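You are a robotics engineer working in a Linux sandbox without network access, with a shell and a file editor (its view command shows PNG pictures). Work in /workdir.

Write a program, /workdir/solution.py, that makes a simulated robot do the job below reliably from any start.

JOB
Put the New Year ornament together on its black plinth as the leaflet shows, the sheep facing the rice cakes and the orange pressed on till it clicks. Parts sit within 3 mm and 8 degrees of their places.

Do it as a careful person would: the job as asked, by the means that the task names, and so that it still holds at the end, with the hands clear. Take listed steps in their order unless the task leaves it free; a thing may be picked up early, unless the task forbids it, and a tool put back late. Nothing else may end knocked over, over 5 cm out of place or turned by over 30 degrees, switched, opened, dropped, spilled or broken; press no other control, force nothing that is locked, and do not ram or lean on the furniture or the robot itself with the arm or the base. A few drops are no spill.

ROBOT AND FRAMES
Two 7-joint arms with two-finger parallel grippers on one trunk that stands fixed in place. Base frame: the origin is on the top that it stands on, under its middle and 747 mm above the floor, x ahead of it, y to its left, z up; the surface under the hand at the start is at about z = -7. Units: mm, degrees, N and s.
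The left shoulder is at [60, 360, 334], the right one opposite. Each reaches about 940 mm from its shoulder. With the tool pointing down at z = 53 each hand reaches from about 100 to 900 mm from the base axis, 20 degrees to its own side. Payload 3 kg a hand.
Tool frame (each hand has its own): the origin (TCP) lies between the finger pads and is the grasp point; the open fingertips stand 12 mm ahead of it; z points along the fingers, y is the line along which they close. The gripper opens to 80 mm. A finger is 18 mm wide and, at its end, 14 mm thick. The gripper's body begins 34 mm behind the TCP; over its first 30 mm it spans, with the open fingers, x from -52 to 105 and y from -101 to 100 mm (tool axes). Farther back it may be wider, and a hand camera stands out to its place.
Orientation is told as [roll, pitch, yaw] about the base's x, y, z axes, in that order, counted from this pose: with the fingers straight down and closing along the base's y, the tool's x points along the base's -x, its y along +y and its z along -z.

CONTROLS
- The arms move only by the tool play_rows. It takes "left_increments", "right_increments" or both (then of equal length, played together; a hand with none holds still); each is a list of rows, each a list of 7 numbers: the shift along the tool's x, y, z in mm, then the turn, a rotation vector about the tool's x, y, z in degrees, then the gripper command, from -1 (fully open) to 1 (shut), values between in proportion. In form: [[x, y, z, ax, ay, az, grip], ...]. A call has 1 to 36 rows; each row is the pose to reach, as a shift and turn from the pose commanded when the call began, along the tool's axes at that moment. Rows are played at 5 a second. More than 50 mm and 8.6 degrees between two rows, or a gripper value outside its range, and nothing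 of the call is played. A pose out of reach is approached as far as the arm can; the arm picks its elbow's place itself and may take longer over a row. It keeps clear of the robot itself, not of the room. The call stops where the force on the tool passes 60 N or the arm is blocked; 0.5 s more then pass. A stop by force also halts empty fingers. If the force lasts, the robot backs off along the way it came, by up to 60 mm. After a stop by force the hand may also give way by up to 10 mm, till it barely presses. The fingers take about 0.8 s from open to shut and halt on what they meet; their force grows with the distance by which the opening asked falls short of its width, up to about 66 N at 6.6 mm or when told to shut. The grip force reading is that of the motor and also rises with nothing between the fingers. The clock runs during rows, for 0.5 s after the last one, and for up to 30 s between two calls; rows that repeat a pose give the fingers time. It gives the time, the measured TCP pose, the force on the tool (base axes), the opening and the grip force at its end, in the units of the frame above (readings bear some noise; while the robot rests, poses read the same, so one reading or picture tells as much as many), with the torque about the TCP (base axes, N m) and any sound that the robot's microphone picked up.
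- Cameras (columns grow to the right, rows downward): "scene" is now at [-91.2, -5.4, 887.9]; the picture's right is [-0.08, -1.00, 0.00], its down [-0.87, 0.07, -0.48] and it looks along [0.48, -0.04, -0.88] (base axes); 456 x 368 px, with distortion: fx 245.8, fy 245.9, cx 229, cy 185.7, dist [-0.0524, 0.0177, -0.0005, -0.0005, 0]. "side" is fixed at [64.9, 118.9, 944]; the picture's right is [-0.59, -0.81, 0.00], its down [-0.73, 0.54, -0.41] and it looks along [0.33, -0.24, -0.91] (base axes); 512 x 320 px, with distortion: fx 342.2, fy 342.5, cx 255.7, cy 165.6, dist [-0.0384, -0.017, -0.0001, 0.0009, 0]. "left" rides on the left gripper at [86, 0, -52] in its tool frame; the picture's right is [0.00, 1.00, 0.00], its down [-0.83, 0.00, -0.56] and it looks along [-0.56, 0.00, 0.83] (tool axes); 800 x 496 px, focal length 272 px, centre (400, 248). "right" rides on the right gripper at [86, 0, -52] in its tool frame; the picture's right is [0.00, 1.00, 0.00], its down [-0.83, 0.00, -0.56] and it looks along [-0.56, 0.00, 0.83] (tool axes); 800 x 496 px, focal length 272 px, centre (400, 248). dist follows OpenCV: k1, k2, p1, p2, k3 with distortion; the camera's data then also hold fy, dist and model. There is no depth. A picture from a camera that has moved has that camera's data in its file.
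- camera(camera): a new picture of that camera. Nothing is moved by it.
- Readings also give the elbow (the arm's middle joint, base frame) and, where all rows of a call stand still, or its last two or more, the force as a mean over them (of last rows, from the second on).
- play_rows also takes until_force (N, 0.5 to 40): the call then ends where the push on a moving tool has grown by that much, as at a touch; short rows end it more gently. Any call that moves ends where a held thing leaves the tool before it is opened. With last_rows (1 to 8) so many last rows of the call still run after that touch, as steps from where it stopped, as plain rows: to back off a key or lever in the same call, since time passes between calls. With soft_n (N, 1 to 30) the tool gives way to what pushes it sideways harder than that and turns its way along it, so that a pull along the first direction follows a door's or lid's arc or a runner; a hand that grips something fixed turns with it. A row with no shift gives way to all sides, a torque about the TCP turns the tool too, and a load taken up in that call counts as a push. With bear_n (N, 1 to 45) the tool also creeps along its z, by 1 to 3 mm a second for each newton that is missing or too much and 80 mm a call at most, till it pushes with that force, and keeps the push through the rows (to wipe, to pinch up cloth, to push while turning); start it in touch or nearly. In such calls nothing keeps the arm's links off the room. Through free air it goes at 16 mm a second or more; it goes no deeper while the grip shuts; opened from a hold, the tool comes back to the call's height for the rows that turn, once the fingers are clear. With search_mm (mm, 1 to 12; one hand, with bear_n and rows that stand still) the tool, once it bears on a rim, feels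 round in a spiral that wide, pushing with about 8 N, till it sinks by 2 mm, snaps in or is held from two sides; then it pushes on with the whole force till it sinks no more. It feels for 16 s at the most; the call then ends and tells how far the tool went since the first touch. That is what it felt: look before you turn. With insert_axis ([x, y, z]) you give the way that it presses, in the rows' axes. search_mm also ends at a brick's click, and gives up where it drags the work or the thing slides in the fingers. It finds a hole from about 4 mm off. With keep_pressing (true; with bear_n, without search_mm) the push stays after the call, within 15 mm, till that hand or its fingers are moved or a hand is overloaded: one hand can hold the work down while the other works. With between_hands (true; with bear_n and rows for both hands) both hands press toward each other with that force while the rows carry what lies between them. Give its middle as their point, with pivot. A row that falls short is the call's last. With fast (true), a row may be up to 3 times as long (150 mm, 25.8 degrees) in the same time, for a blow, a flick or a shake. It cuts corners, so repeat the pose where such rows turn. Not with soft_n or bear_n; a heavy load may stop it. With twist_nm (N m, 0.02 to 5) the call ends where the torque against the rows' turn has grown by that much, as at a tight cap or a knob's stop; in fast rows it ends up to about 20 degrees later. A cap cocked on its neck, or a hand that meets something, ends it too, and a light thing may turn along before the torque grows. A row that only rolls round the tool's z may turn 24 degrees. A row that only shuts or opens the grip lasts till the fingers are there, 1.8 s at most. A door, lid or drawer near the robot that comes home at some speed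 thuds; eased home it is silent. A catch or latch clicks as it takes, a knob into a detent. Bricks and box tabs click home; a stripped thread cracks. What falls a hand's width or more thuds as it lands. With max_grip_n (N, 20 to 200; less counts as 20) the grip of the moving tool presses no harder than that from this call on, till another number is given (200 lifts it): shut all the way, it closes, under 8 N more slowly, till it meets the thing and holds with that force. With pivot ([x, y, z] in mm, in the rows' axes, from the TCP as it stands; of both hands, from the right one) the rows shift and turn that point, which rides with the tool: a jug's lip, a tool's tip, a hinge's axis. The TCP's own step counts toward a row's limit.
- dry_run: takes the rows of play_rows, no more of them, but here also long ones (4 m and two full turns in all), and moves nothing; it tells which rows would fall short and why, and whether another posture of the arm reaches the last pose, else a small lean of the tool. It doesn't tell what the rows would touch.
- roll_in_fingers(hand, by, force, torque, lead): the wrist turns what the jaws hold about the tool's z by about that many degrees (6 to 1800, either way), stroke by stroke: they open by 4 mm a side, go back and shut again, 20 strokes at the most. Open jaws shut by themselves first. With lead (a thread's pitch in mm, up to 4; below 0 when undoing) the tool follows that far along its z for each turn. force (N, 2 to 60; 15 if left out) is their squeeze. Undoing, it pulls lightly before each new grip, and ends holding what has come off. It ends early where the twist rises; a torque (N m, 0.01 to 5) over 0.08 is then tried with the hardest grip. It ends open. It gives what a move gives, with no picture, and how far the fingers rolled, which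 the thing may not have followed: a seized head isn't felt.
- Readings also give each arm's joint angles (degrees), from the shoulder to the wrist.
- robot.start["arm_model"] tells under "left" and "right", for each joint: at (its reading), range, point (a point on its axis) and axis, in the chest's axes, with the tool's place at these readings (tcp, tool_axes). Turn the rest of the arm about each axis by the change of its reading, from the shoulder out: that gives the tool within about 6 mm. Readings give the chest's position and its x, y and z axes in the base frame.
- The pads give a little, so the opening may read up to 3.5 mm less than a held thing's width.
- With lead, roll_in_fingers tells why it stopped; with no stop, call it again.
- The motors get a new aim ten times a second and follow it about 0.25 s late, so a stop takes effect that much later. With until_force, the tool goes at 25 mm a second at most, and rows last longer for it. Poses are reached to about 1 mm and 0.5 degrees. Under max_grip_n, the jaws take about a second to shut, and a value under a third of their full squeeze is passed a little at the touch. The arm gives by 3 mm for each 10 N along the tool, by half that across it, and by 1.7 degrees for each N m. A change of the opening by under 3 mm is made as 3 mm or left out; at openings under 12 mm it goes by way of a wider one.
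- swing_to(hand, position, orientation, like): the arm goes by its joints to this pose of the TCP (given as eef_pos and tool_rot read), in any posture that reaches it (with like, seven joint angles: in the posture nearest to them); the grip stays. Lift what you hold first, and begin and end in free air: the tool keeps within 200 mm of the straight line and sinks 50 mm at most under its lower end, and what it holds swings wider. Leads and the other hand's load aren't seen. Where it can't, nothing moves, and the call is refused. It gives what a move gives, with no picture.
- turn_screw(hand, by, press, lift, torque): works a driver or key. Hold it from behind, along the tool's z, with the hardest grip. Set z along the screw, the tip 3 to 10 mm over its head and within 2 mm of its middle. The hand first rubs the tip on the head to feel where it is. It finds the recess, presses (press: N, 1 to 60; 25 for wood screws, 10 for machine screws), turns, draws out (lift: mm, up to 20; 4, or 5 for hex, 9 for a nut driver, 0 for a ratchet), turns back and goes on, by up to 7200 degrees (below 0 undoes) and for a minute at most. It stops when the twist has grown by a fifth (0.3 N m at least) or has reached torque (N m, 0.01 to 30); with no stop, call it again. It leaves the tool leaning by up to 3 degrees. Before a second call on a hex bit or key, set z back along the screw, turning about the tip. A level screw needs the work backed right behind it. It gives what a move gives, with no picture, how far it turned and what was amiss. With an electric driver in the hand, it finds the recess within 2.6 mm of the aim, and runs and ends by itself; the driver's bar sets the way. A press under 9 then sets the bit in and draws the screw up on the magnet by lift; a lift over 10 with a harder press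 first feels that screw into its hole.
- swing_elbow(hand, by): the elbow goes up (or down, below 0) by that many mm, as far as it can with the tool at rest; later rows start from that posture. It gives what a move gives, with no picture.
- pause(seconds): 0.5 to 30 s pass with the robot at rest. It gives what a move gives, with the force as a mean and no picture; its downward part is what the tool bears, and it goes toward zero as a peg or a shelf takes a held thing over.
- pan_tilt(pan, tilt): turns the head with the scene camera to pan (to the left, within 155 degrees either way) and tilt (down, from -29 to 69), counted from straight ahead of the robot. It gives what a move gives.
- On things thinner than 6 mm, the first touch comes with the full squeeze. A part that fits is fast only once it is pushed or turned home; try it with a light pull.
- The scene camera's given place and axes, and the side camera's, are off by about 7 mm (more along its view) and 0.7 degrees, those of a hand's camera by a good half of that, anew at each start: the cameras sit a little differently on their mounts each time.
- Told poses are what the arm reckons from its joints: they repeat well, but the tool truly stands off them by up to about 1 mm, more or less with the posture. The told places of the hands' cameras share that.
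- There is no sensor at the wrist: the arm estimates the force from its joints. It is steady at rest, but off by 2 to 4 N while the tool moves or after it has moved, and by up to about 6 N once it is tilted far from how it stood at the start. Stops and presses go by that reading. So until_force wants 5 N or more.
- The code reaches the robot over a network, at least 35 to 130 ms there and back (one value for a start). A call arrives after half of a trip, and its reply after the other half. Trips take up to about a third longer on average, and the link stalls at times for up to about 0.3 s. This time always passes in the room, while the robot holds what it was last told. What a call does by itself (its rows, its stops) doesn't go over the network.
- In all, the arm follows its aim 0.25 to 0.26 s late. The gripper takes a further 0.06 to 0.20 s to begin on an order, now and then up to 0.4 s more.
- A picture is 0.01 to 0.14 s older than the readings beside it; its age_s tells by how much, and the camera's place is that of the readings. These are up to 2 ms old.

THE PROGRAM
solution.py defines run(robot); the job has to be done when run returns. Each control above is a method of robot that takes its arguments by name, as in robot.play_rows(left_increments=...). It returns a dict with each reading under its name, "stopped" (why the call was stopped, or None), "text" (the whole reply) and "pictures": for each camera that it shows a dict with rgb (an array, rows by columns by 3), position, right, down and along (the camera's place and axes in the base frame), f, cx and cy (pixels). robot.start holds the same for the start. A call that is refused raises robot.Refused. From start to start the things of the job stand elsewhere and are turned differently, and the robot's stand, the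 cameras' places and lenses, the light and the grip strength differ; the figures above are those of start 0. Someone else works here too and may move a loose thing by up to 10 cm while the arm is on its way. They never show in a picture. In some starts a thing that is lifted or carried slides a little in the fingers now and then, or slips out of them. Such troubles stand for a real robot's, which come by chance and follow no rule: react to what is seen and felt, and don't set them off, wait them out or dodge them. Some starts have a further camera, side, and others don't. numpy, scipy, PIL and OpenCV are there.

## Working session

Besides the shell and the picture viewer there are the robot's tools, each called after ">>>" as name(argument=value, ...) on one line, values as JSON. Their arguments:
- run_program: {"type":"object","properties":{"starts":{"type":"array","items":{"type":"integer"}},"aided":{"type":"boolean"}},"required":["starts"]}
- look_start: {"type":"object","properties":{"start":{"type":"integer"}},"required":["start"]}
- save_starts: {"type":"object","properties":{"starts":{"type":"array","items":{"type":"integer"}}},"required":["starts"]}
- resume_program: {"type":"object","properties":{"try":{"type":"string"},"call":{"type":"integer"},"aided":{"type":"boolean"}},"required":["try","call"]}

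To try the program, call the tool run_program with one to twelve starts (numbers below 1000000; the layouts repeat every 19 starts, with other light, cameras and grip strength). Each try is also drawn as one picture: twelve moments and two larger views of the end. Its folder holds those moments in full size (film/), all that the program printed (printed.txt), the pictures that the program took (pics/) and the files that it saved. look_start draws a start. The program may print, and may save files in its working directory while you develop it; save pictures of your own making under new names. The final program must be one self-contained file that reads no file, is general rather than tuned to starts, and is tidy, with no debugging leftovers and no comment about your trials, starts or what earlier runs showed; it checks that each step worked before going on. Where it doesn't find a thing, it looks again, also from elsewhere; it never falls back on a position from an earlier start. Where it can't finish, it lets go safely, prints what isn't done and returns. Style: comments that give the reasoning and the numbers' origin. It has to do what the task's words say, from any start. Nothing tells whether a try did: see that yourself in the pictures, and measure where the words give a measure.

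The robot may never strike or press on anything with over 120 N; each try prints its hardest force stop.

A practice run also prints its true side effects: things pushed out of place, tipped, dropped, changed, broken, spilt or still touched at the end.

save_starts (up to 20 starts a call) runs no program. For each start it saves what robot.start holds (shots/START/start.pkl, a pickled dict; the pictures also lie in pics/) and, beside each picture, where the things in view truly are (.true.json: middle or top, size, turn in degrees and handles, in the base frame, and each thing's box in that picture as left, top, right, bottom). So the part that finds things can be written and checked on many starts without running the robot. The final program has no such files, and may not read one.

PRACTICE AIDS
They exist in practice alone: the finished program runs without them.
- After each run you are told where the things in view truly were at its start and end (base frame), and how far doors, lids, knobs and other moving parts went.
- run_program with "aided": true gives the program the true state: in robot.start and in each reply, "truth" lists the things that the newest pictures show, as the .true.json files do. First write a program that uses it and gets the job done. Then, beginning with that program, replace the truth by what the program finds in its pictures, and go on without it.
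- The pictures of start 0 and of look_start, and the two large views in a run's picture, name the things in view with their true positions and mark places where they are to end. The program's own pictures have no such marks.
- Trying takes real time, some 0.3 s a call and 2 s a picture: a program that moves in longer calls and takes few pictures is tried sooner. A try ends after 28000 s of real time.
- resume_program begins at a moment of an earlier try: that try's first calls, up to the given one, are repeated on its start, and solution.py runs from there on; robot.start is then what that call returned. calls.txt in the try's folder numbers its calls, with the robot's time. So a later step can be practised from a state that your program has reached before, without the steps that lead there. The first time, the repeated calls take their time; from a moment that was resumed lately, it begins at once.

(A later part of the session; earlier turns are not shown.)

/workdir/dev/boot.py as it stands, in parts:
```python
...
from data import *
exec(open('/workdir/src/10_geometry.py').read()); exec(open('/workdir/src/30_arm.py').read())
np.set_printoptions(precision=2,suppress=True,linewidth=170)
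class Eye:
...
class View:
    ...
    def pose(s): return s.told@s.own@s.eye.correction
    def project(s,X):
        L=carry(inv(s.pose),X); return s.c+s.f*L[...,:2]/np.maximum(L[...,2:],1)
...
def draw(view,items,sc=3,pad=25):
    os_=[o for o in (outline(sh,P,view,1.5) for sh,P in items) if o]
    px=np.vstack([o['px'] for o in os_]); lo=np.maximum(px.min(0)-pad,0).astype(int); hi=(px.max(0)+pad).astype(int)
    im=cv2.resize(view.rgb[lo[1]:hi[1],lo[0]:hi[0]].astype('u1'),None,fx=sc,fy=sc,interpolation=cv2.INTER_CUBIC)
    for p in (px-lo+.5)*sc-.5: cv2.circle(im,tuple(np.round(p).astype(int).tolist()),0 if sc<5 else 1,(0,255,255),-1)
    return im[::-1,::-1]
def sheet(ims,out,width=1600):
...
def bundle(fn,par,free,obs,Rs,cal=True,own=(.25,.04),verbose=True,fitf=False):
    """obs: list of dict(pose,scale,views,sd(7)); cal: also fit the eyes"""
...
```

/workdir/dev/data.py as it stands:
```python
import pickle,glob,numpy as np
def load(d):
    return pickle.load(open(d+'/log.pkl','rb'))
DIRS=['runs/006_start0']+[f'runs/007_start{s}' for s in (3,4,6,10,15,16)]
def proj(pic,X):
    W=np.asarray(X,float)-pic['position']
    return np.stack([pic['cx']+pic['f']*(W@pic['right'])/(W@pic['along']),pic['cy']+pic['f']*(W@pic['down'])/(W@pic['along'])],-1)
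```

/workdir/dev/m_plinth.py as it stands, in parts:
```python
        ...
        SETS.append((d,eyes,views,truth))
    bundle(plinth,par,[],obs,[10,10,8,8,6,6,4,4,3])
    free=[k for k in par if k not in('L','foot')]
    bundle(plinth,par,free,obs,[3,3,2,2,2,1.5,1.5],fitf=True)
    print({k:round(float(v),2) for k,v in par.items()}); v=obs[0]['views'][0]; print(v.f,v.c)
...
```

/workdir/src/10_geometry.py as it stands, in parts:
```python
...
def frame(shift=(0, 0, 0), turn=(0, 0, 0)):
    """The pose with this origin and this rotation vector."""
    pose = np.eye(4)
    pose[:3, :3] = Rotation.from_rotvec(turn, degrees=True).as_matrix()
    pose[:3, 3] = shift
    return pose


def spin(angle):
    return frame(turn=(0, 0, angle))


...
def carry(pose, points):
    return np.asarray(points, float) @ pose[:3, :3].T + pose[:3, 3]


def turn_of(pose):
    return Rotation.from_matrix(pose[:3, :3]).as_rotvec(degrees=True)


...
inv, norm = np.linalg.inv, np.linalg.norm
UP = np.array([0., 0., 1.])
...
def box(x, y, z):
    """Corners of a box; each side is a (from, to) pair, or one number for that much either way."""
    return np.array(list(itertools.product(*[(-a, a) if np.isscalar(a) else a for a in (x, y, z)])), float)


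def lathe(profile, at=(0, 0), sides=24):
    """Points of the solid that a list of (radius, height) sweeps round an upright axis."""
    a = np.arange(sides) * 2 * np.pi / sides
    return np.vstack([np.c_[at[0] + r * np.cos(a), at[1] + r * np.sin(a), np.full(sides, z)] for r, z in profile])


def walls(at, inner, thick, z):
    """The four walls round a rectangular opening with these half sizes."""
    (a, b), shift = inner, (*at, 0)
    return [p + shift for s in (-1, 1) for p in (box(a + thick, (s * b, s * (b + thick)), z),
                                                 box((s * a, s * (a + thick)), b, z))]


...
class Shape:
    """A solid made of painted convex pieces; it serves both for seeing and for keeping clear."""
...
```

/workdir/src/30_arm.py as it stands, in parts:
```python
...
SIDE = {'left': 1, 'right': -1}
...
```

```bash
cd /workdir && sed -i "s/^par=dict(.*/par=dict(L=110,W=65,slab=20,sy=55,sa=50.7,sb=3.7,st=4,sz=32,rx=84,ry=26,ri=16.6,ro=20,rz=29,gx=-79,gy=-41,ga=14.6,gb=3.6,gt=4,gz=32,hx=79,hy=-41,ha=16.6,hb=11.5,ht=3,hz=27,foot=24,t0=49,t1=52.5,tray=40,red=36.4,pap=31.5,cy=-12,pr=4,p1=102.5,p2=104,pr2=2.8)/; s/\[10,10,8,8,6,6,4,4,3\]/[14,12,12,10,10,8,8,6,6,4,4,3]/; s/\[3,3,2,2,2,1.5,1.5\]/[4,4,3,3,3,3,2,2,2,1.5,1.5]/" dev/m_plinth.py && export OMP_NUM_THREADS=1 OPENBLAS_NUM_THREADS=1 && time python3 dev/m_plinth.py
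```

```text
R 14 n 85698 med 3.112; R 12 n 85291 med 1.886; R 12 n 85005 med 1.203; R 10 n 84952 med 0.85; R 10 n 84860 med 0.667; R 8 n 84933 med 0.58; R 8 n 85006 med 0.548; R 6 n 84926 med 0.496; R 6 n 84880 med 0.48; R 4 n 84550 med 0.439; R 4 n 84464 med 0.429; R 3 n 83934 med 0.408; 
R 4 n 84571 med 0.422; R 4 n 84543 med 0.273; R 3 n 83916 med 0.234; R 3 n 83947 med 0.224; R 3 n 83966 med 0.219; R 3 n 83920 med 0.218; R 2 n 82555 med 0.203; R 2 n 82618 med 0.196; R 2 n 82615 med 0.193; R 1.5 n 81477 med 0.185; R 1.5 n 81496 med 0.183; 
{'L': 110.0, 'W': 64.7, 'slab': 20.33, 'sy': 54.69, 'sa': 50.95, 'sb': 3.35, 'st': 4.19, 'sz': 32.02, 'rx': 84.11, 'ry': 26.35, 'ri': 16.44, 'ro': 19.98, 'rz': 29.17, 'gx': -78.98, 'gy': -40.58, 'ga': 14.42, 'gb': 3.35, 'gt': 4.22, 'gz': 32.04, 'hx': 79.06, 'hy': -40.53, 'ha': 16.51, 'hb': 11.44, 'ht': 3.19, 'hz': 26.95, 'foot': 24.0, 't0': 48.84, 't1': 52.4, 'tray': 39.71, 'red': 36.31, 'pap': 31.52, 'cy': -12.15, 'pr': 4.03, 'p1': 103.47, 'p2': 105.04, 'pr2': 2.89}
271.0395535940312 [399.6  246.84]
runs/006_start0 8 [ 0.07 -0.19 -0.09  0.02  0.01  0.37] 0.9406 0.9401 [0.16 0.15 0.14 0.01 0.01 0.01]
runs/007_start3 8 [ 0.38  0.06 -0.54  0.01 -0.   -0.45] 0.96 0.9584 [0.22 0.09 0.08 0.01 0.02 0.01]
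runs/007_start4 8 [-0.4   0.28  0.22  0.03  0.02  0.29] 0.9452 0.943 [0.21 0.17 0.11 0.02 0.02 0.01]
runs/007_start6 8 [1.02 0.38 1.03 0.   0.02 0.22] 0.9406 0.9396 [0.5  0.64 0.29 0.06 0.04 0.02]
runs/007_start10 5 [ 0.37 -0.12 -0.13 -0.01  0.   -0.33] 1.0 0.9987 [0.11 0.13 0.06 0.02 0.02 0.01]
runs/007_start15 8 [ 0.49 -0.45 -0.65 -0.06 -0.02  0.32] 0.9911 0.9905 [0.15 0.12 0.1  0.01 0.01 0.01]
runs/007_start16 7 [-0.08 -0.19  0.13 -0.01 -0.03 -0.14] 0.9317 0.9318 [0.19 0.1  0.16 0.01 0.02 0.01]
[array([-2.2 ,  1.54,  6.35, -0.19, -0.63, -0.08]), array([-1.29, -0.06, -1.33,  0.15, -0.2 , -0.43])]
[array([-1.35, -2.31, -4.  ,  0.17, -0.31, -0.  ]), array([-0.56,  0.58, -7.78, -0.05, -0.4 ,  0.02])]
[array([  3.77,   0.14, -10.55,   0.29,  -0.38,   0.01]), array([-0.8 , -2.23, -0.46,  0.01,  0.05, -0.12])]
[array([ 1.79,  5.14,  2.52,  0.32, -0.2 , -0.1 ]), array([ 2.52,  1.91, -4.87,  0.19,  0.12, -0.35])]
[array([ 1.55, -0.21, -8.33,  0.15, -0.07, -0.25]), array([-1.27, -3.48, -3.72,  0.03, -0.39, -0.19])]
[array([-1.48, -1.07, -2.83,  0.25,  0.21, -0.65]), array([-4.74,  4.07,  3.33,  0.83,  0.2 , -0.1 ])]
[array([-5.89,  0.77,  1.56, -0.06,  0.31, -0.14]), array([-4.17, -2.4 ,  4.45,  0.07, -0.08,  0.15])]
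real	0m53.158s
user	0m47.721s
sys	0m5.276s
```

```bash
cd /workdir
cat > dev/sets.py <<'E'
from boot import *
CAL,PL,PPAR=pickle.load(open('/workdir/dev/cal.pkl','rb'))
SETS=[]
for d,cal in CAL:
    log,truth=load('/workdir/'+d); eyes={s:Eye() for s in SIDE}
    for s in SIDE: eyes[s].correction=cal[s]
    views=[View(l,eyes[l['side']]) for l in log[1:]]
    for v in views: v.f=271.04; v.c=np.array([399.6,246.84])
    pl=[p for p in PL if p[0]==d][0]
    SETS.append(dict(d=d,views=views,truth=truth,scale=pl[2],table=pl[1][2,3],plinth=pl[1],eyes=eyes))
def near(S,t,dist=230):
    c=np.array(t['centre']); out=[]
    for v in S['views']:
        L=carry(inv(v.pose),c); p=v.project(c)
        if L[2]>0 and norm(L)<dist and 30<p[0]<770 and 30<p[1]<466 and v.free[int(p[1]),int(p[0])]: out.append(v)
    return out
def crop(v,c,r,size=320):
    """virtual camera aimed at c, upright"""
    c=np.array(c,float); z=c-v.pose[:3,3]; D=norm(z); z/=D; x=np.cross(z,UP); x/=norm(x); y=np.cross(z,x)
    a=np.linspace(-r,r,size); A,B=np.meshgrid(a,a); X=c+A[...,None]*x+B[...,None]*y
    px=v.project(X).astype('f4'); im=cv2.remap(v.rgb,px[...,0],px[...,1],cv2.INTER_CUBIC)
    return np.clip(im*min(2,235/np.percentile(im,99)),0,255).astype('u1')
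E
cat > /tmp/a.py <<'E'
import sys; sys.path.insert(0,'/workdir/dev')
from sets import *
ims=[]
for S in SETS:
    for t in S['truth']:
        if 'sheep' in t['name']:
            for v in near(S,t,165): ims.append(crop(v,t['centre'],32))
print(len(ims)); sheet(ims[:15],'v/a.png')
E
python3 /tmp/a.py
```

```text
6
```

View /workdir/v/a.png

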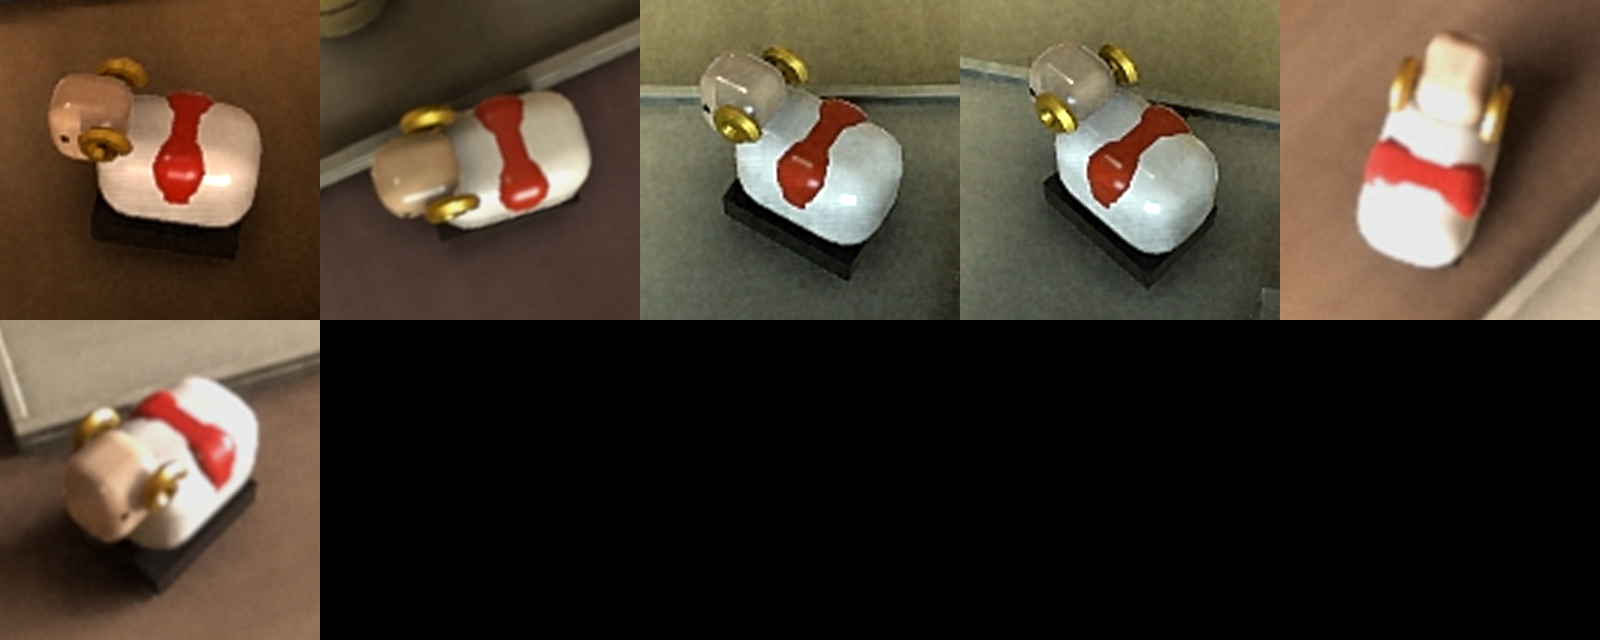

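```bash
cd /workdir && cat > /tmp/a.py <<'E'
import sys; sys.path.insert(0,'/workdir/dev')
from sets import *
ims=[]
for key,r,D,n in (('bamboo',48,170,5),('cake',36,165,5),('orange',22,175,5),('sign',48,170,5),('gold screen',75,230,5)):
    L=[]
    for S in SETS:
        for t in S['truth']:
            if key in t['name'] and 'board' not in t['name']:
                for v in near(S,t,D): L.append(crop(v,t['centre'],r))
    print(key,len(L)); L=[L[i] for i in np.linspace(0,len(L)-1,n).astype(int)]; ims+=L
sheet(ims,'v/a.png')
E
python3 /tmp/a.py
```

```text
bamboo 34
cake 20
orange 10
sign 22
gold screen 40
```

View /workdir/v/a.png

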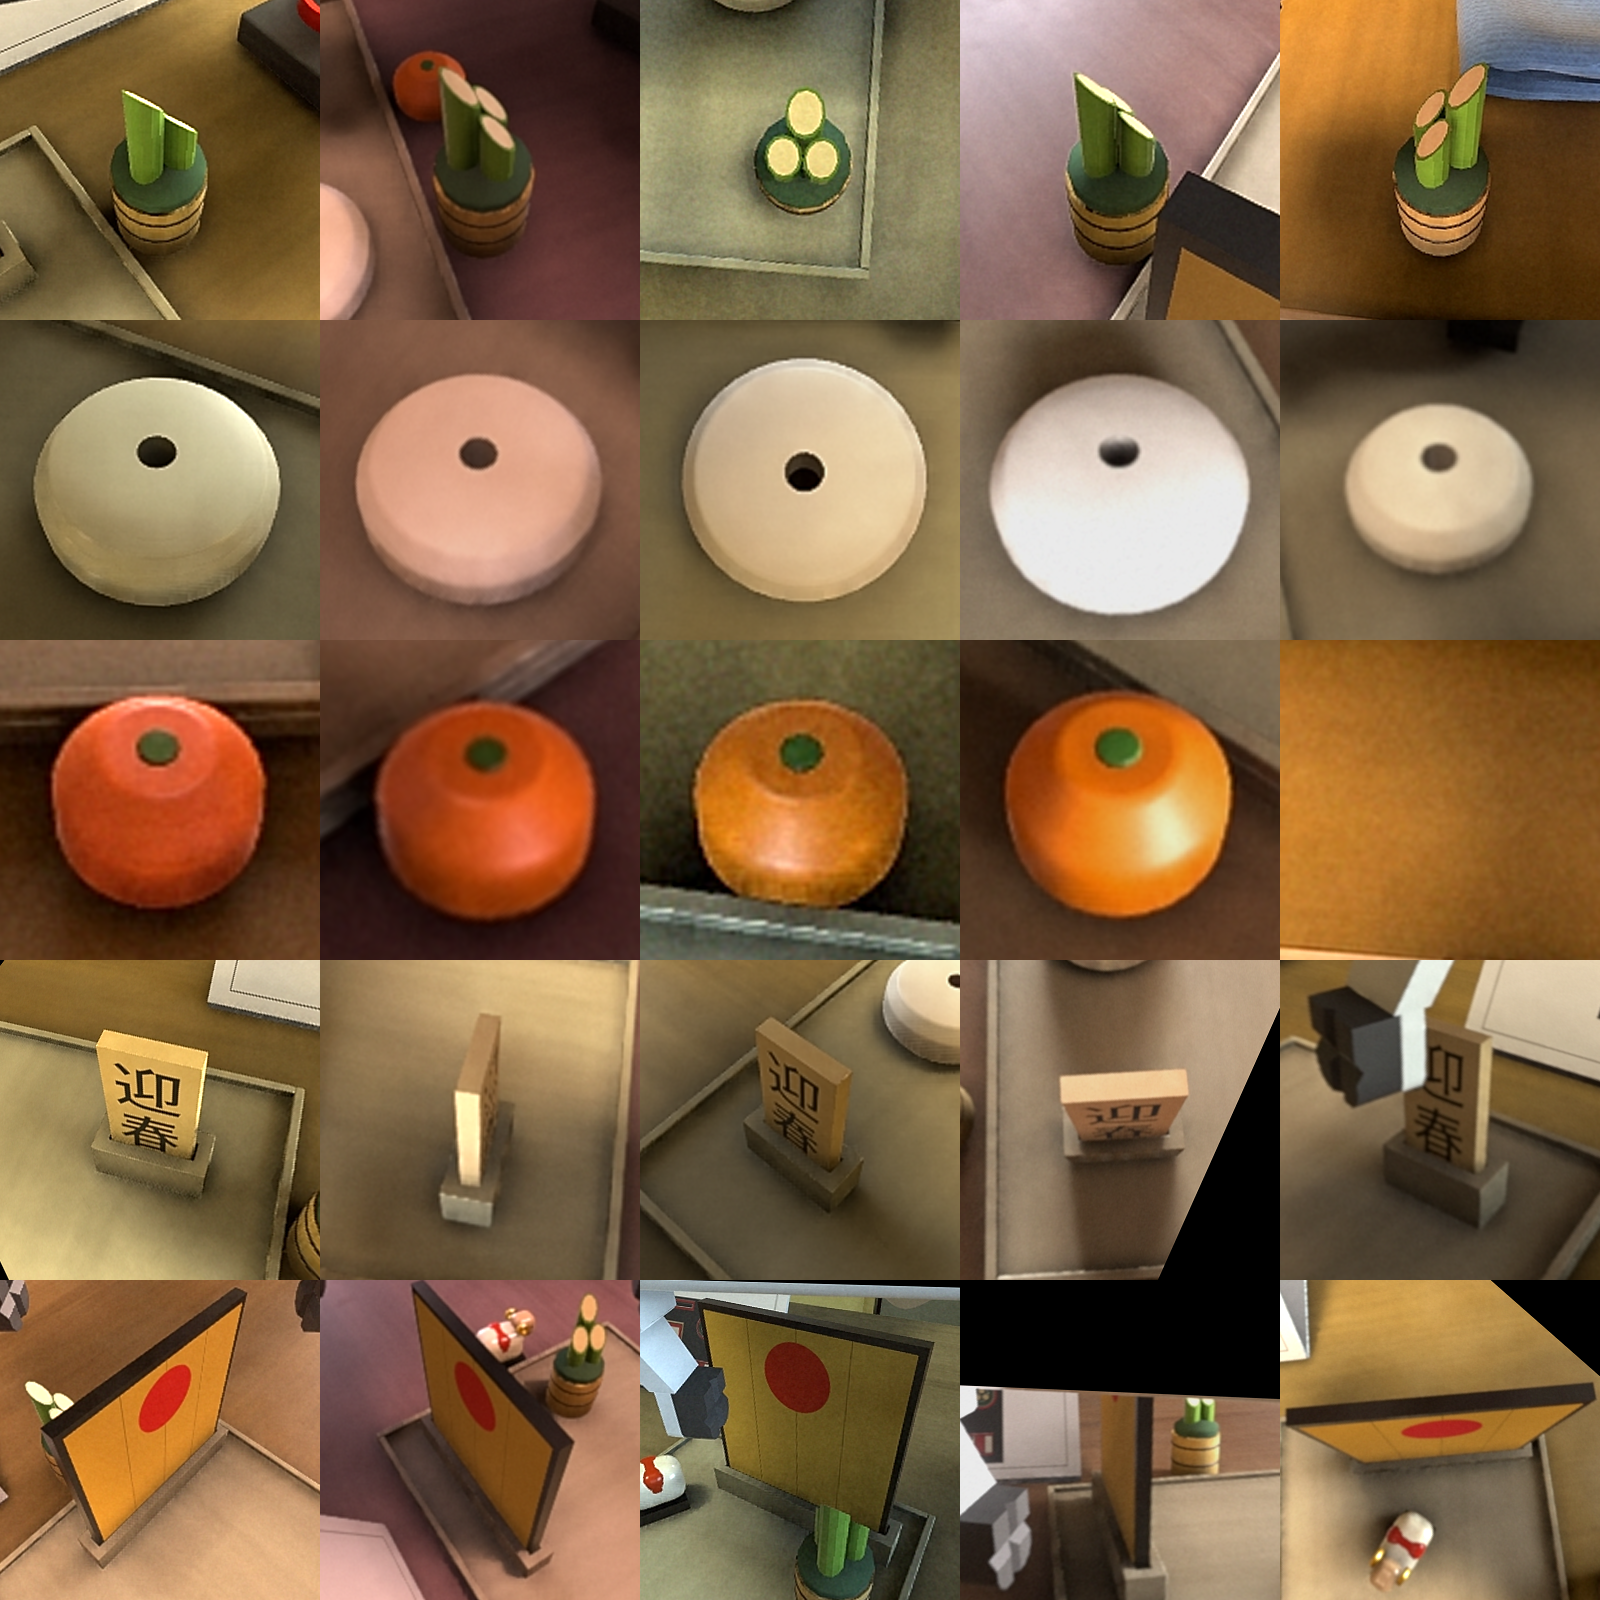

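```bash
cd /workdir && python3 - <<'E'
s=open('src/10_geometry.py').read()
s=s.replace('''def walls(''','''def lump(centre, radii, power):
    """Points of a rounded box: a ball at power 1, boxier towards 0."""
    ball = lathe([(np.cos(a), np.sin(a)) for a in np.radians([-75, -45, -15, 15, 45, 75])], sides=12)
    ball = carry(spin(15), ball)
    return centre + radii * np.sign(ball) * np.abs(ball) ** power


def walls(''')
open('src/10_geometry.py','w').write(s)
E
cat > dev/m_parts.py <<'E'
from sets import *
G=lambda p:type('g',(),p)
def cane(x,y,r,z0,z,k):
    b=lathe([(r,z0),(r,z)],(x,y),12); b[12:,2]+=k*(b[12:,1]-y)
    c=lathe([(r*.8,z-1),(r*.8,z+.1)],(x,y),12); c[:,2]+=k*(c[:,1]-y)
    return [('green',b),('cream',c)]
def bamboo(p):
    g=G(p)
    return ([('wood',lathe([(g.r0,0),(g.r1,g.z1)])),('pine',lathe([(g.c0,g.z1),(g.c1,g.zc1),(g.c2,g.zc2)]))]
      +[('black',lathe([(g.r1+.15,z-.6),(g.r1+.15,z+.6)])) for z in (g.h1,g.h2,g.h3)]
      +cane(g.x1,g.y1,g.r,30,g.t1,g.k)+cane(g.x2,g.y2,g.r,30,g.t2,g.k)+cane(g.x3,g.y3,g.r,30,g.t3,g.k))
def cake(p):
    g=G(p); return [('white',lathe([(g.r0,0),(g.r1,g.z1),(g.r2,g.z2),(g.r3,g.z3),(g.r4,g.h)],sides=32)),('black',lathe([(g.hole,1),(g.hole,g.h+.05)],sides=16))]
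def orange(p):
    g=G(p); return [('orange',lathe([(g.r0,0),(g.r1,g.z1),(g.r2,g.z2),(g.r4,g.h)])),('pine',lathe([(g.dot,g.h-1),(g.dot,g.hd)],sides=12))]
def sheep(p):
    g=G(p); A=np.array
    horn=lambda s:lathe([(g.hr-1,-g.ht),(g.hr,0),(g.hr-1,g.ht)],sides=12)[:,[0,2,1]]+(g.hx,s*g.hy,g.hz)
    return [('black',box((g.x0,g.x1),g.w,(0,g.zb))),('white',lump((g.bx,0,g.bz),A([g.ba,g.bb,g.bc]),g.bp)),('skin',lump((g.kx,0,g.kz),A([g.ka,g.kb,g.kc]),g.kp)),
            ('red',lump((g.sx,0,g.sz),A([g.sa,g.sb,g.sc]),g.sp)),('gold',horn(1)),('gold',horn(-1))]
def sign(p):
    g=G(p); return [('wood',box(g.a,g.b,(0,g.h)))]+[('grey',w) for w in walls((0,0),(g.ia,g.ib),g.t,(0,g.z))]
def screen(p):
    g=G(p); return [('black',box(g.a,g.b,(0,g.h))),('gold',box(g.ga,(-g.b-.1,0),(3,g.gh))),('red',lathe([(g.sr,0),(g.sr,-g.b-.2)])[:,[0,2,1]]+(0,0,g.sz))]+[('grey',w) for w in walls((0,0),(g.ia,g.ib),g.t,(0,g.z))]
def tray(p):
    g=G(p); return [('grey',box(g.a,g.b,(0,g.f)))]+[('grey',w) for w in walls((0,0),(g.a,g.b),g.t,(0,g.z))]
M={'bamboo decoration':(bamboo,dict(r0=16,r1=16,z1=30,c0=15,c1=15,zc1=34,c2=9,zc2=40,h1=8,h2=18,h3=26,x1=0,y1=6,x2=-5.5,y2=-3,x3=5.5,y3=-3,r=5.3,t1=73,t2=62,t3=54,k=1.3),170),
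 'large rice cake':(cake,dict(r0=24,r1=28,z1=5,r2=28,z2=14,r3=25,z3=20,r4=12,h=23,hole=4.6),200),
 'small rice cake':(cake,dict(r0=19,r1=22,z1=4,r2=22,z2=11,r3=19.5,z3=16.5,r4=10,h=19,hole=4.6),200),
 'wooden orange':(orange,dict(r0=10,r1=15,z1=6,r2=15,z2=16,r4=7,h=24,dot=2.8,hd=24.5),190),
 'clay sheep':(sheep,dict(x0=-16,x1=16,w=11,zb=6,bx=0,bz=19,ba=17,bb=11,bc=12,bp=.6,kx=17,kz=32,ka=8,kb=7,kc=8,kp=.6,sx=0,sz=26,sa=5,sb=11.5,sc=6,sp=.5,hr=5,ht=1.5,hx=13,hy=9,hz=35),230),
 'greeting sign':(sign,dict(a=14,b=3,h=64,ia=15,ib=4,t=3,z=18),180),
 'gold screen':(screen,dict(a=50,b=3,h=115,ga=47.5,gh=112,sr=15,sz=88,ia=51,ib=4,t=3,z=18),260),
 'rice cake board':(tray,dict(a=87,b=97,t=3,f=6,z=12),330)}
FIX={'bamboo decoration':['x1'],'clay sheep':['x0'],'large rice cake':['r0'],'small rice cake':['r0'],'wooden orange':['r0']}
def run(name,Rs1=(8,6,6,4,4),Rs2=(5,4,4,3,3,3,2,2,2,1.5,1.5),show=4,sc=4):
    fn,par,D=M[name]; obs=[]
    for S in SETS:
        for t in S['truth']:
            if t['name']!=name or t['tilt']: continue
            vs=near(S,t,D)
            z=S['table']+(6*S['scale'] if t['foot_top_z'][0]-S['table']>3 else 0)
            P=frame((*t['centre'][:2],z))@spin(t['yaw'])
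            if 'sheep' in name: P=P@frame((-4,0,0))
            if vs: obs.append(dict(pose=P,scale=S['scale'],views=vs,sd=[1.5,1.5,.2,.02,.02,.6,.001],d=S['d']))
    bundle(fn,par,[],obs,Rs1,cal=False,verbose=False)
    bundle(fn,par,[k for k in par if k not in FIX.get(name,[])],obs,Rs2,cal=False,verbose=False)
    bundle(fn,par,[],obs,[1.5],cal=False)
    print(name,{k:round(float(v),2) for k,v in par.items()})
    vec=lambda M:np.r_[M[:3,3],turn_of(M)]
    E=np.array([vec(inv(ob['pose0'])@ob['pose']) for ob in obs]); print('  ',len(obs),E.mean(0),E.std(0))
    pickle.dump((par,[(ob['d'],ob['pose'],ob['scale']) for ob in obs]),open(f'dev/fit_{name.split()[0]}{name.split()[-1]}.pkl','wb'))
    L=[(ob,v) for ob in obs for v in ob['views'] if v.tag==name] or [(ob,v) for ob in obs for v in ob['views']]
    return [draw(v,[(Shape(fn(par),ob['scale']),ob['pose'])],sc,6) for ob,v in [L[i] for i in np.linspace(0,len(L)-1,show).astype(int)]]
if __name__=='__main__':
    ims=[]
    for name in M:
        if any(k in name for k in sys.argv[1:]): ims+=run(name,sc=2 if 'screen' in name or 'board' in name else 3)
    sheet(ims,'v/a.png')
E
export OMP_NUM_THREADS=1 OPENBLAS_NUM_THREADS=1; time python3 dev/m_parts.py bamboo 'e rice' 'l rice' orange sheep
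```

```text
R 1.5 n 12763 med 0.447; 
bamboo decoration {'r0': 16.06, 'r1': 16.31, 'z1': 27.83, 'c0': 13.5, 'c1': 15.59, 'zc1': 35.15, 'c2': 8.64, 'zc2': 40.24, 'h1': 13.41, 'h2': 15.33, 'h3': 27.0, 'x1': 0.0, 'y1': 6.02, 'x2': -5.33, 'y2': -3.08, 'x3': 5.4, 'y3': -3.18, 'r': 5.14, 't1': 74.07, 't2': 60.66, 't3': 55.01, 'k': 1.34}
   12 [ 0.1   0.26  0.02  0.   -0.    0.02] [0.62 0.61 0.08 0.   0.   0.15]
R 1.5 n 4760 med 0.21; 
large rice cake {'r0': 24.0, 'r1': 28.34, 'z1': 6.09, 'r2': 28.18, 'z2': 16.21, 'r3': 24.49, 'z3': 21.78, 'r4': 12.0, 'h': 24.1, 'hole': 4.22}
   7 [-0.19 -0.76 -0.02 -0.   -0.    0.  ] [0.71 0.57 0.1  0.   0.   0.03]
R 1.5 n 2415 med 0.226; 
small rice cake {'r0': 19.0, 'r1': 22.24, 'z1': 5.56, 'r2': 22.27, 'z2': 11.48, 'r3': 18.5, 'z3': 17.29, 'r4': 10.0, 'h': 19.61, 'hole': 4.2}
   7 [-0.21 -0.4   0.01 -0.   -0.   -0.01] [0.48 0.66 0.09 0.   0.   0.01]
R 1.5 n 1619 med 0.357; 
wooden orange {'r0': 10.0, 'r1': 15.31, 'z1': 6.84, 'r2': 15.23, 'z2': 16.79, 'r4': 7.49, 'h': 24.2, 'dot': 3.03, 'hd': 24.23}
   8 [-0.19  0.01  0.    0.    0.   -0.  ] [0.53 0.69 0.02 0.   0.   0.01]
R 1.5 n 4709 med 0.585; 
clay sheep {'x0': -16.0, 'x1': 16.3, 'w': 10.8, 'zb': 7.38, 'bx': 0.77, 'bz': 19.21, 'ba': 17.66, 'bb': 11.34, 'bc': 10.59, 'bp': 0.59, 'kx': 16.3, 'kz': 31.11, 'ka': 8.87, 'kb': 7.72, 'kc': 7.27, 'kp': 0.66, 'sx': 0.37, 'sz': 24.59, 'sa': 4.87, 'sb': 11.15, 'sc': 6.64, 'sp': 0.42, 'hr': 4.71, 'ht': 1.64, 'hx': 12.98, 'hy': 9.0, 'hz': 35.01}
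   7 [-0.06 -0.08 -0.    0.   -0.   -0.03] [0.37 0.43 0.02 0.   0.   0.15]
real	0m7.540s
user	0m6.594s
sys	0m0.901s
```

View /workdir/v/a.png

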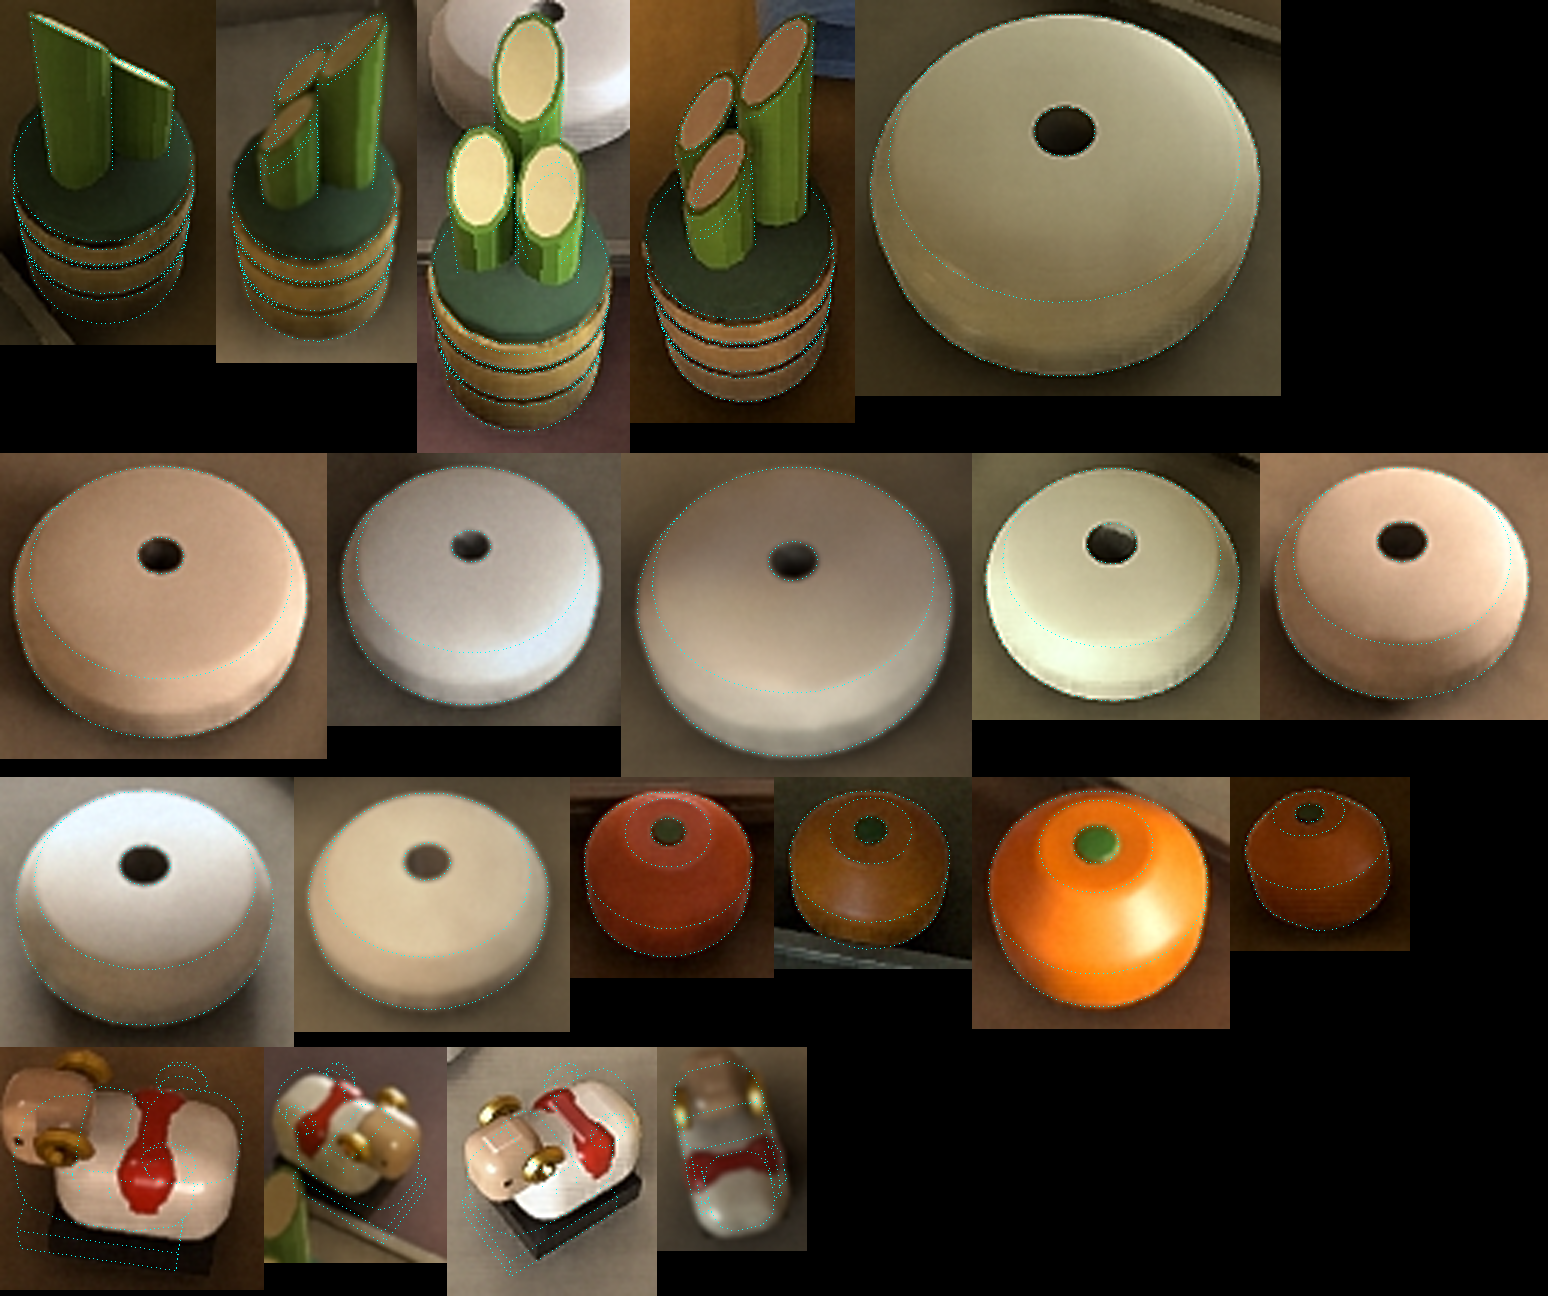

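```bash
cd /workdir && python3 - <<'E'
s=open('dev/m_parts.py').read()
s=s.replace("for z in (g.h1,g.h2,g.h3)]","for z in (g.h2,g.h3)]").replace("z1=30,c0=15,c1=15,zc1=34,c2=9,zc2=40,h1=8,h2=18,h3=26","z1=34,c0=15,c1=15.3,zc1=36,c2=9,zc2=41,h2=14.5,h3=27").replace("t1=73,t2=62,t3=54","t1=74,t2=61,t3=58.5")
s=s.replace("kx=17","kx=-17").replace("hx=13","hx=-13").replace("frame((-4,0,0))","frame((4,0,0))")
open('dev/m_parts.py','w').write(s)
E
export OMP_NUM_THREADS=1 OPENBLAS_NUM_THREADS=1; time python3 dev/m_parts.py bamboo sheep sign 'gold screen' 'cake board'
```

```text
R 1.5 n 11785 med 0.396; 
bamboo decoration {'r0': 16.01, 'r1': 16.32, 'z1': 34.21, 'c0': 15.12, 'c1': 15.81, 'zc1': 35.93, 'c2': 9.0, 'zc2': 41.0, 'h2': 14.68, 'h3': 26.88, 'x1': 0.0, 'y1': 6.04, 'x2': -5.28, 'y2': -3.02, 'x3': 5.2, 'y3': -3.08, 'r': 5.22, 't1': 74.67, 't2': 60.54, 't3': 60.57, 'k': 1.28}
   12 [ 0.14  0.24  0.02  0.   -0.   -0.01] [0.67 0.71 0.07 0.   0.   0.13]
R 1.5 n 6197 med 0.491; 
clay sheep {'x0': -16.0, 'x1': 15.73, 'w': 10.64, 'zb': 7.78, 'bx': 0.67, 'bz': 20.99, 'ba': 17.17, 'bb': 11.66, 'bc': 10.83, 'bp': 0.5, 'kx': -16.88, 'kz': 32.42, 'ka': 8.13, 'kb': 7.24, 'kc': 7.51, 'kp': 0.52, 'sx': 1.05, 'sz': 25.41, 'sa': 3.66, 'sb': 10.86, 'sc': 6.68, 'sp': 0.16, 'hr': 5.02, 'ht': 1.5, 'hx': -12.47, 'hy': 8.62, 'hz': 35.93}
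   7 [-0.84 -0.29  0.02 -0.   -0.    0.02] [0.47 0.52 0.16 0.   0.   0.23]
R 1.5 n 4499 med 0.341; 
greeting sign {'a': 14.27, 'b': 3.14, 'h': 64.82, 'ia': 14.31, 'ib': 3.41, 't': 4.43, 'z': 17.24}
   7 [ 0.07 -0.12 -0.   -0.   -0.    0.03] [0.5  0.25 0.09 0.   0.   0.21]
R 1.5 n 20021 med 0.261; 
gold screen {'a': 50.41, 'b': 3.06, 'h': 115.89, 'ga': 47.58, 'gh': 112.88, 'sr': 16.1, 'sz': 91.25, 'ia': 51.66, 'ib': 3.15, 't': 4.65, 'z': 18.76}
   7 [-0.03 -0.07  0.02  0.    0.   -0.09] [0.48 0.39 0.21 0.01 0.   0.17]
R 1.5 n 32574 med 0.205; 
rice cake board {'a': 86.72, 'b': 96.75, 't': 3.69, 'f': 7.59, 'z': 10.84}
   7 [-0.29 -0.07  0.15 -0.01 -0.    0.08] [0.33 0.2  0.16 0.01 0.01 0.31]
real	0m13.949s
user	0m12.761s
sys	0m1.029s
```

View /workdir/v/a.png

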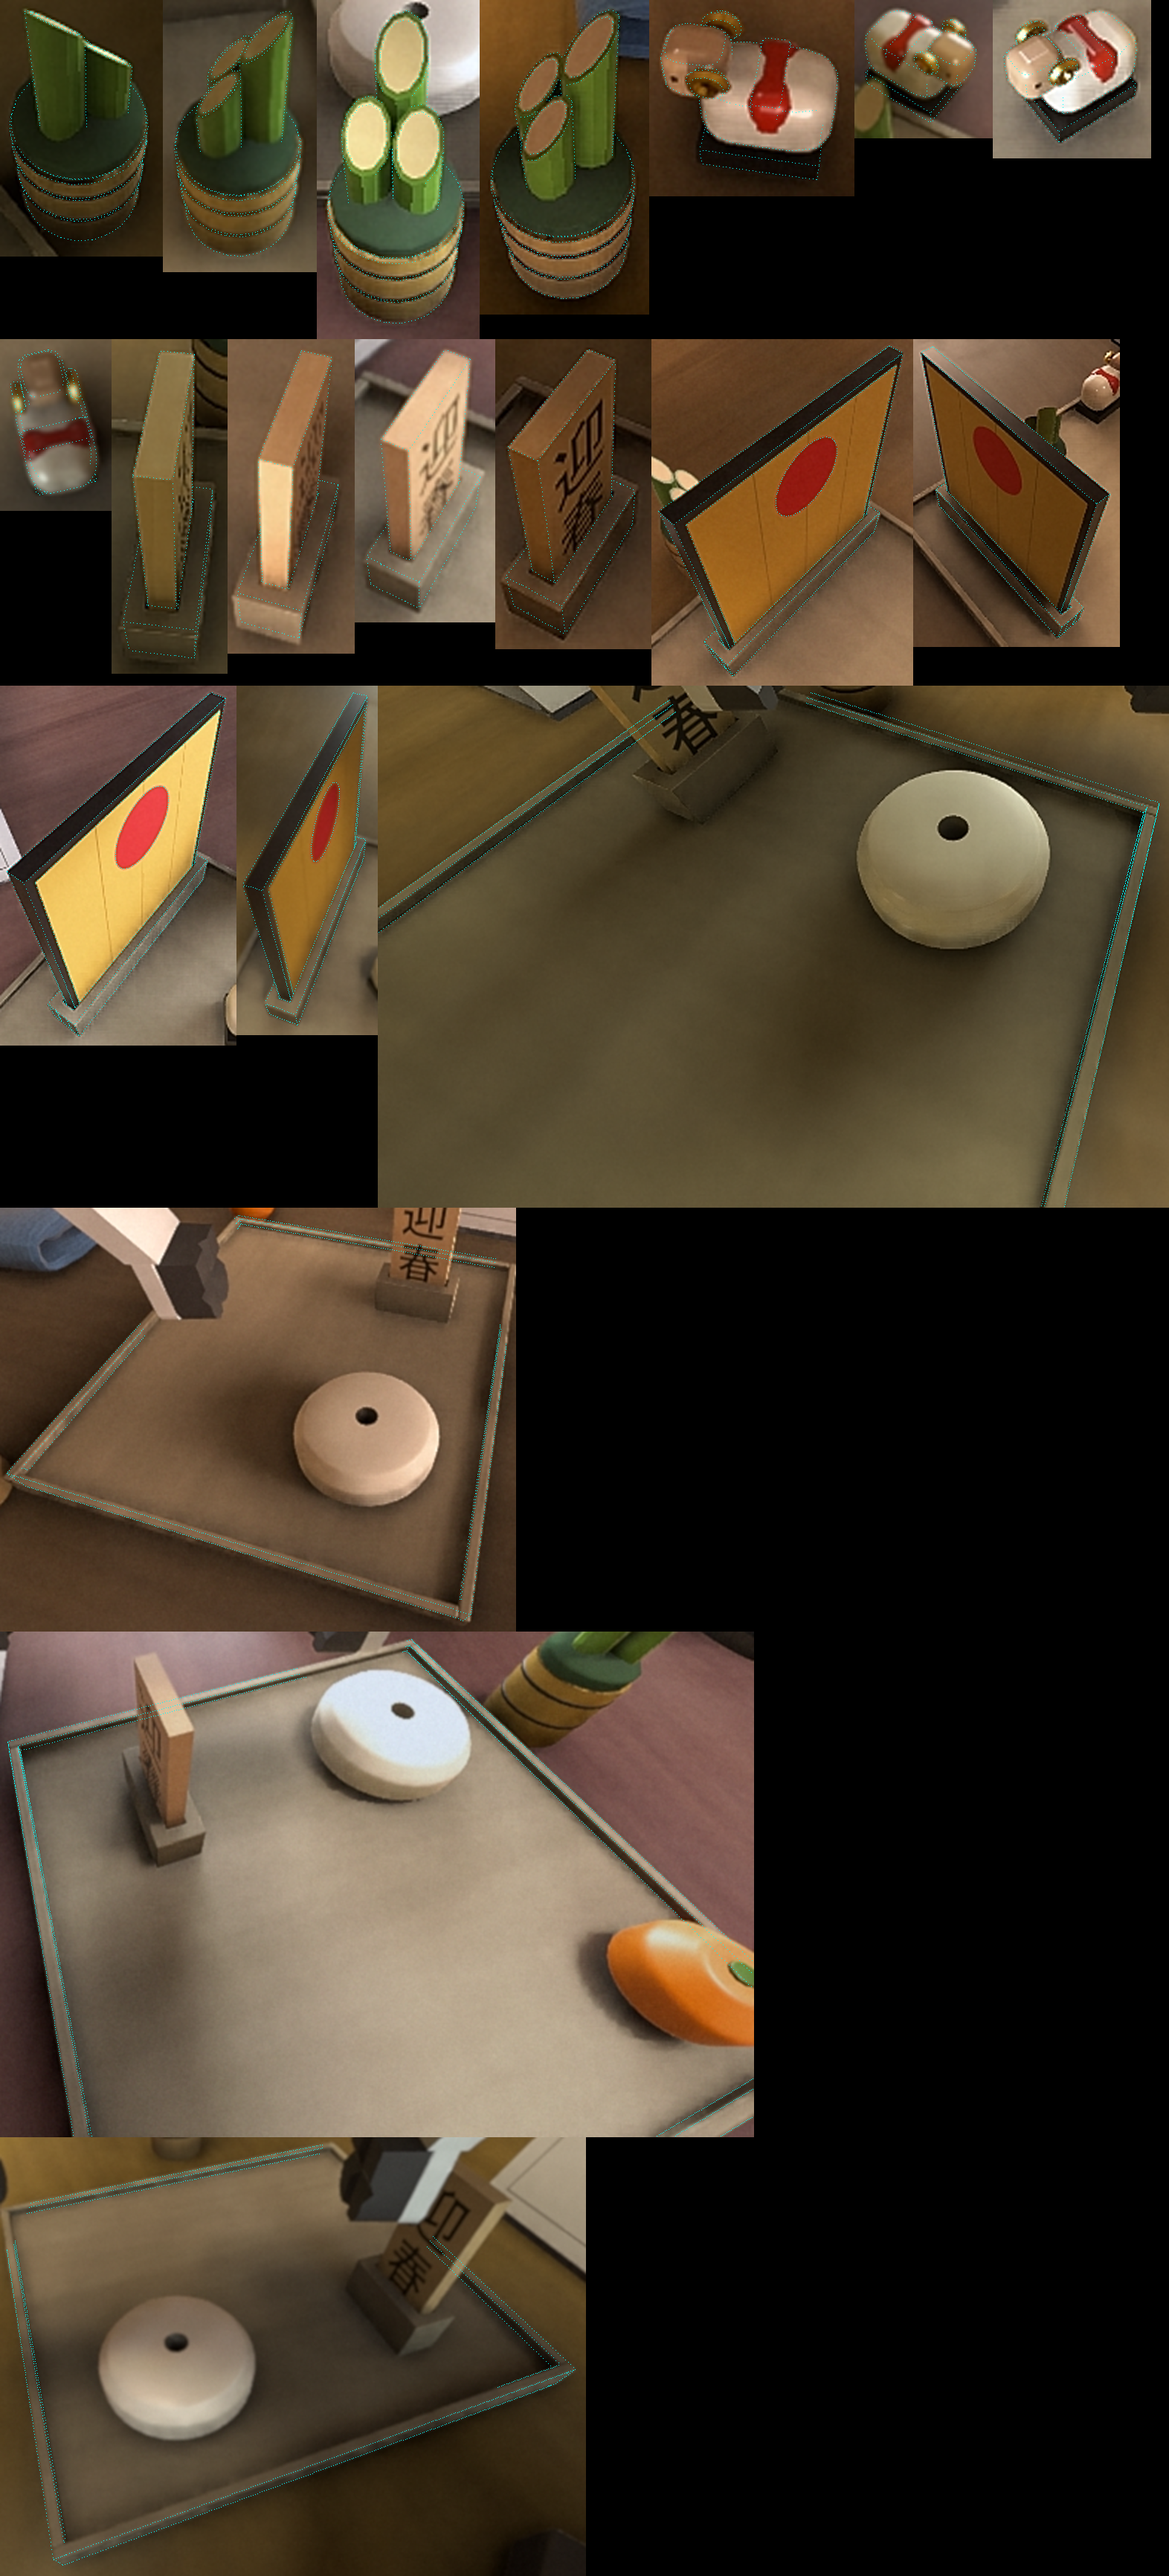

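```bash
cd /workdir && cat > /tmp/a.py <<'E'
import sys; sys.path.insert(0,'/workdir/dev')
from sets import *
import m_plinth, m_parts, copy
par=dict(PPAR)
for S in SETS:
  if S['d'][-1] in '46' and not S['d'].endswith('16'): continue
  for side in SIDE:
    vs=[v for v in S['views'] if v.side==side and v.tag in('plinth','survey')]
    vs+= [v for v in S['views'] if v.side==side and v.tag not in('plinth','survey') and (lambda p:0<p[0]<800 and 150<p[1]<496)(v.project(S['plinth'][:3,3]))]
    for v in vs: v.f=272.; v.c=np.array([399.5,247.5])
    ob=dict(pose=S['plinth'].copy(),scale=S['scale'],views=vs,sd=[1,1,1,.05,.05,.5,.002])
    bundle(m_plinth.plinth,par,[],[ob],[3,2,2,1.5,1.5],verbose=False)
    c0=S['eyes'][side].correction[:3,3].copy(); s0=ob['scale']; z0=ob['pose'][2,3]
    for k in range(6): bundle(m_plinth.plinth,par,[],[ob],[1.5],fitf=True,verbose=False)
    print(S['d'][-8:],side,len(vs),round(vs[0].f,2),vs[0].c,c0,S['eyes'][side].correction[:3,3],round(S['scale'],4),round(s0,4),round(ob['scale'],4),round(z0-S['table'],2),round(ob['pose'][2,3]-S['table'],2))
E
export OMP_NUM_THREADS=1 OPENBLAS_NUM_THREADS=1; time python3 /tmp/a.py
```

```text
6_start0 left 11 272.11 [399.37 246.92] [-2.39  1.7   6.86] [-2.41  1.35  7.33] 0.9401 0.9336 0.9317 0.49 0.29
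6_start0 right 10 271.77 [399.93 246.92] [-1.45 -0.18 -0.56] [-1.44 -0.49 -0.02] 0.9401 0.9342 0.933 -0.02 -0.14
7_start3 left 9 271.8 [399.4  246.83] [-1.47 -1.84 -4.19] [-1.48 -2.16 -3.88] 0.9584 0.9545 0.9542 0.53 0.42
7_start3 right 7 272.64 [400.21 247.4 ] [-0.52  0.37 -6.74] [-0.24  0.18 -6.83] 0.9584 0.9521 0.9512 -0.22 -0.43
_start10 left 7 271.85 [399.21 246.09] [ 1.26  0.52 -8.66] [ 1.08 -0.08 -8.31] 0.9987 0.995 0.9955 0.74 0.46
_start10 right 6 271.69 [399.77 246.51] [-1.16 -3.41 -3.75] [-0.97 -3.74 -3.39] 0.9987 0.9925 0.9921 0.75 0.7
_start15 left 8 271.99 [398.4  247.05] [-1.92 -0.7  -3.03] [-2.45 -1.08 -2.72] 0.9905 0.9877 0.9871 0.34 0.16
_start15 right 6 271.43 [399.64 246.9 ] [-4.72  4.16  3.57] [-4.67  4.03  4.29] 0.9905 0.9869 0.9854 -0.09 -0.03
_start16 left 8 271.61 [399.11 247.27] [-5.9   0.57  2.79] [-6.01  0.56  3.12] 0.9318 0.9231 0.9227 0.14 0.2
_start16 right 7 273.14 [401.37 246.6 ] [-4.25 -1.79  4.1 ] [-3.84 -2.2   3.35] 0.9318 0.9289 0.93 0.54 0.37
real	0m33.409s
user	0m26.805s
sys	0m6.205s
```

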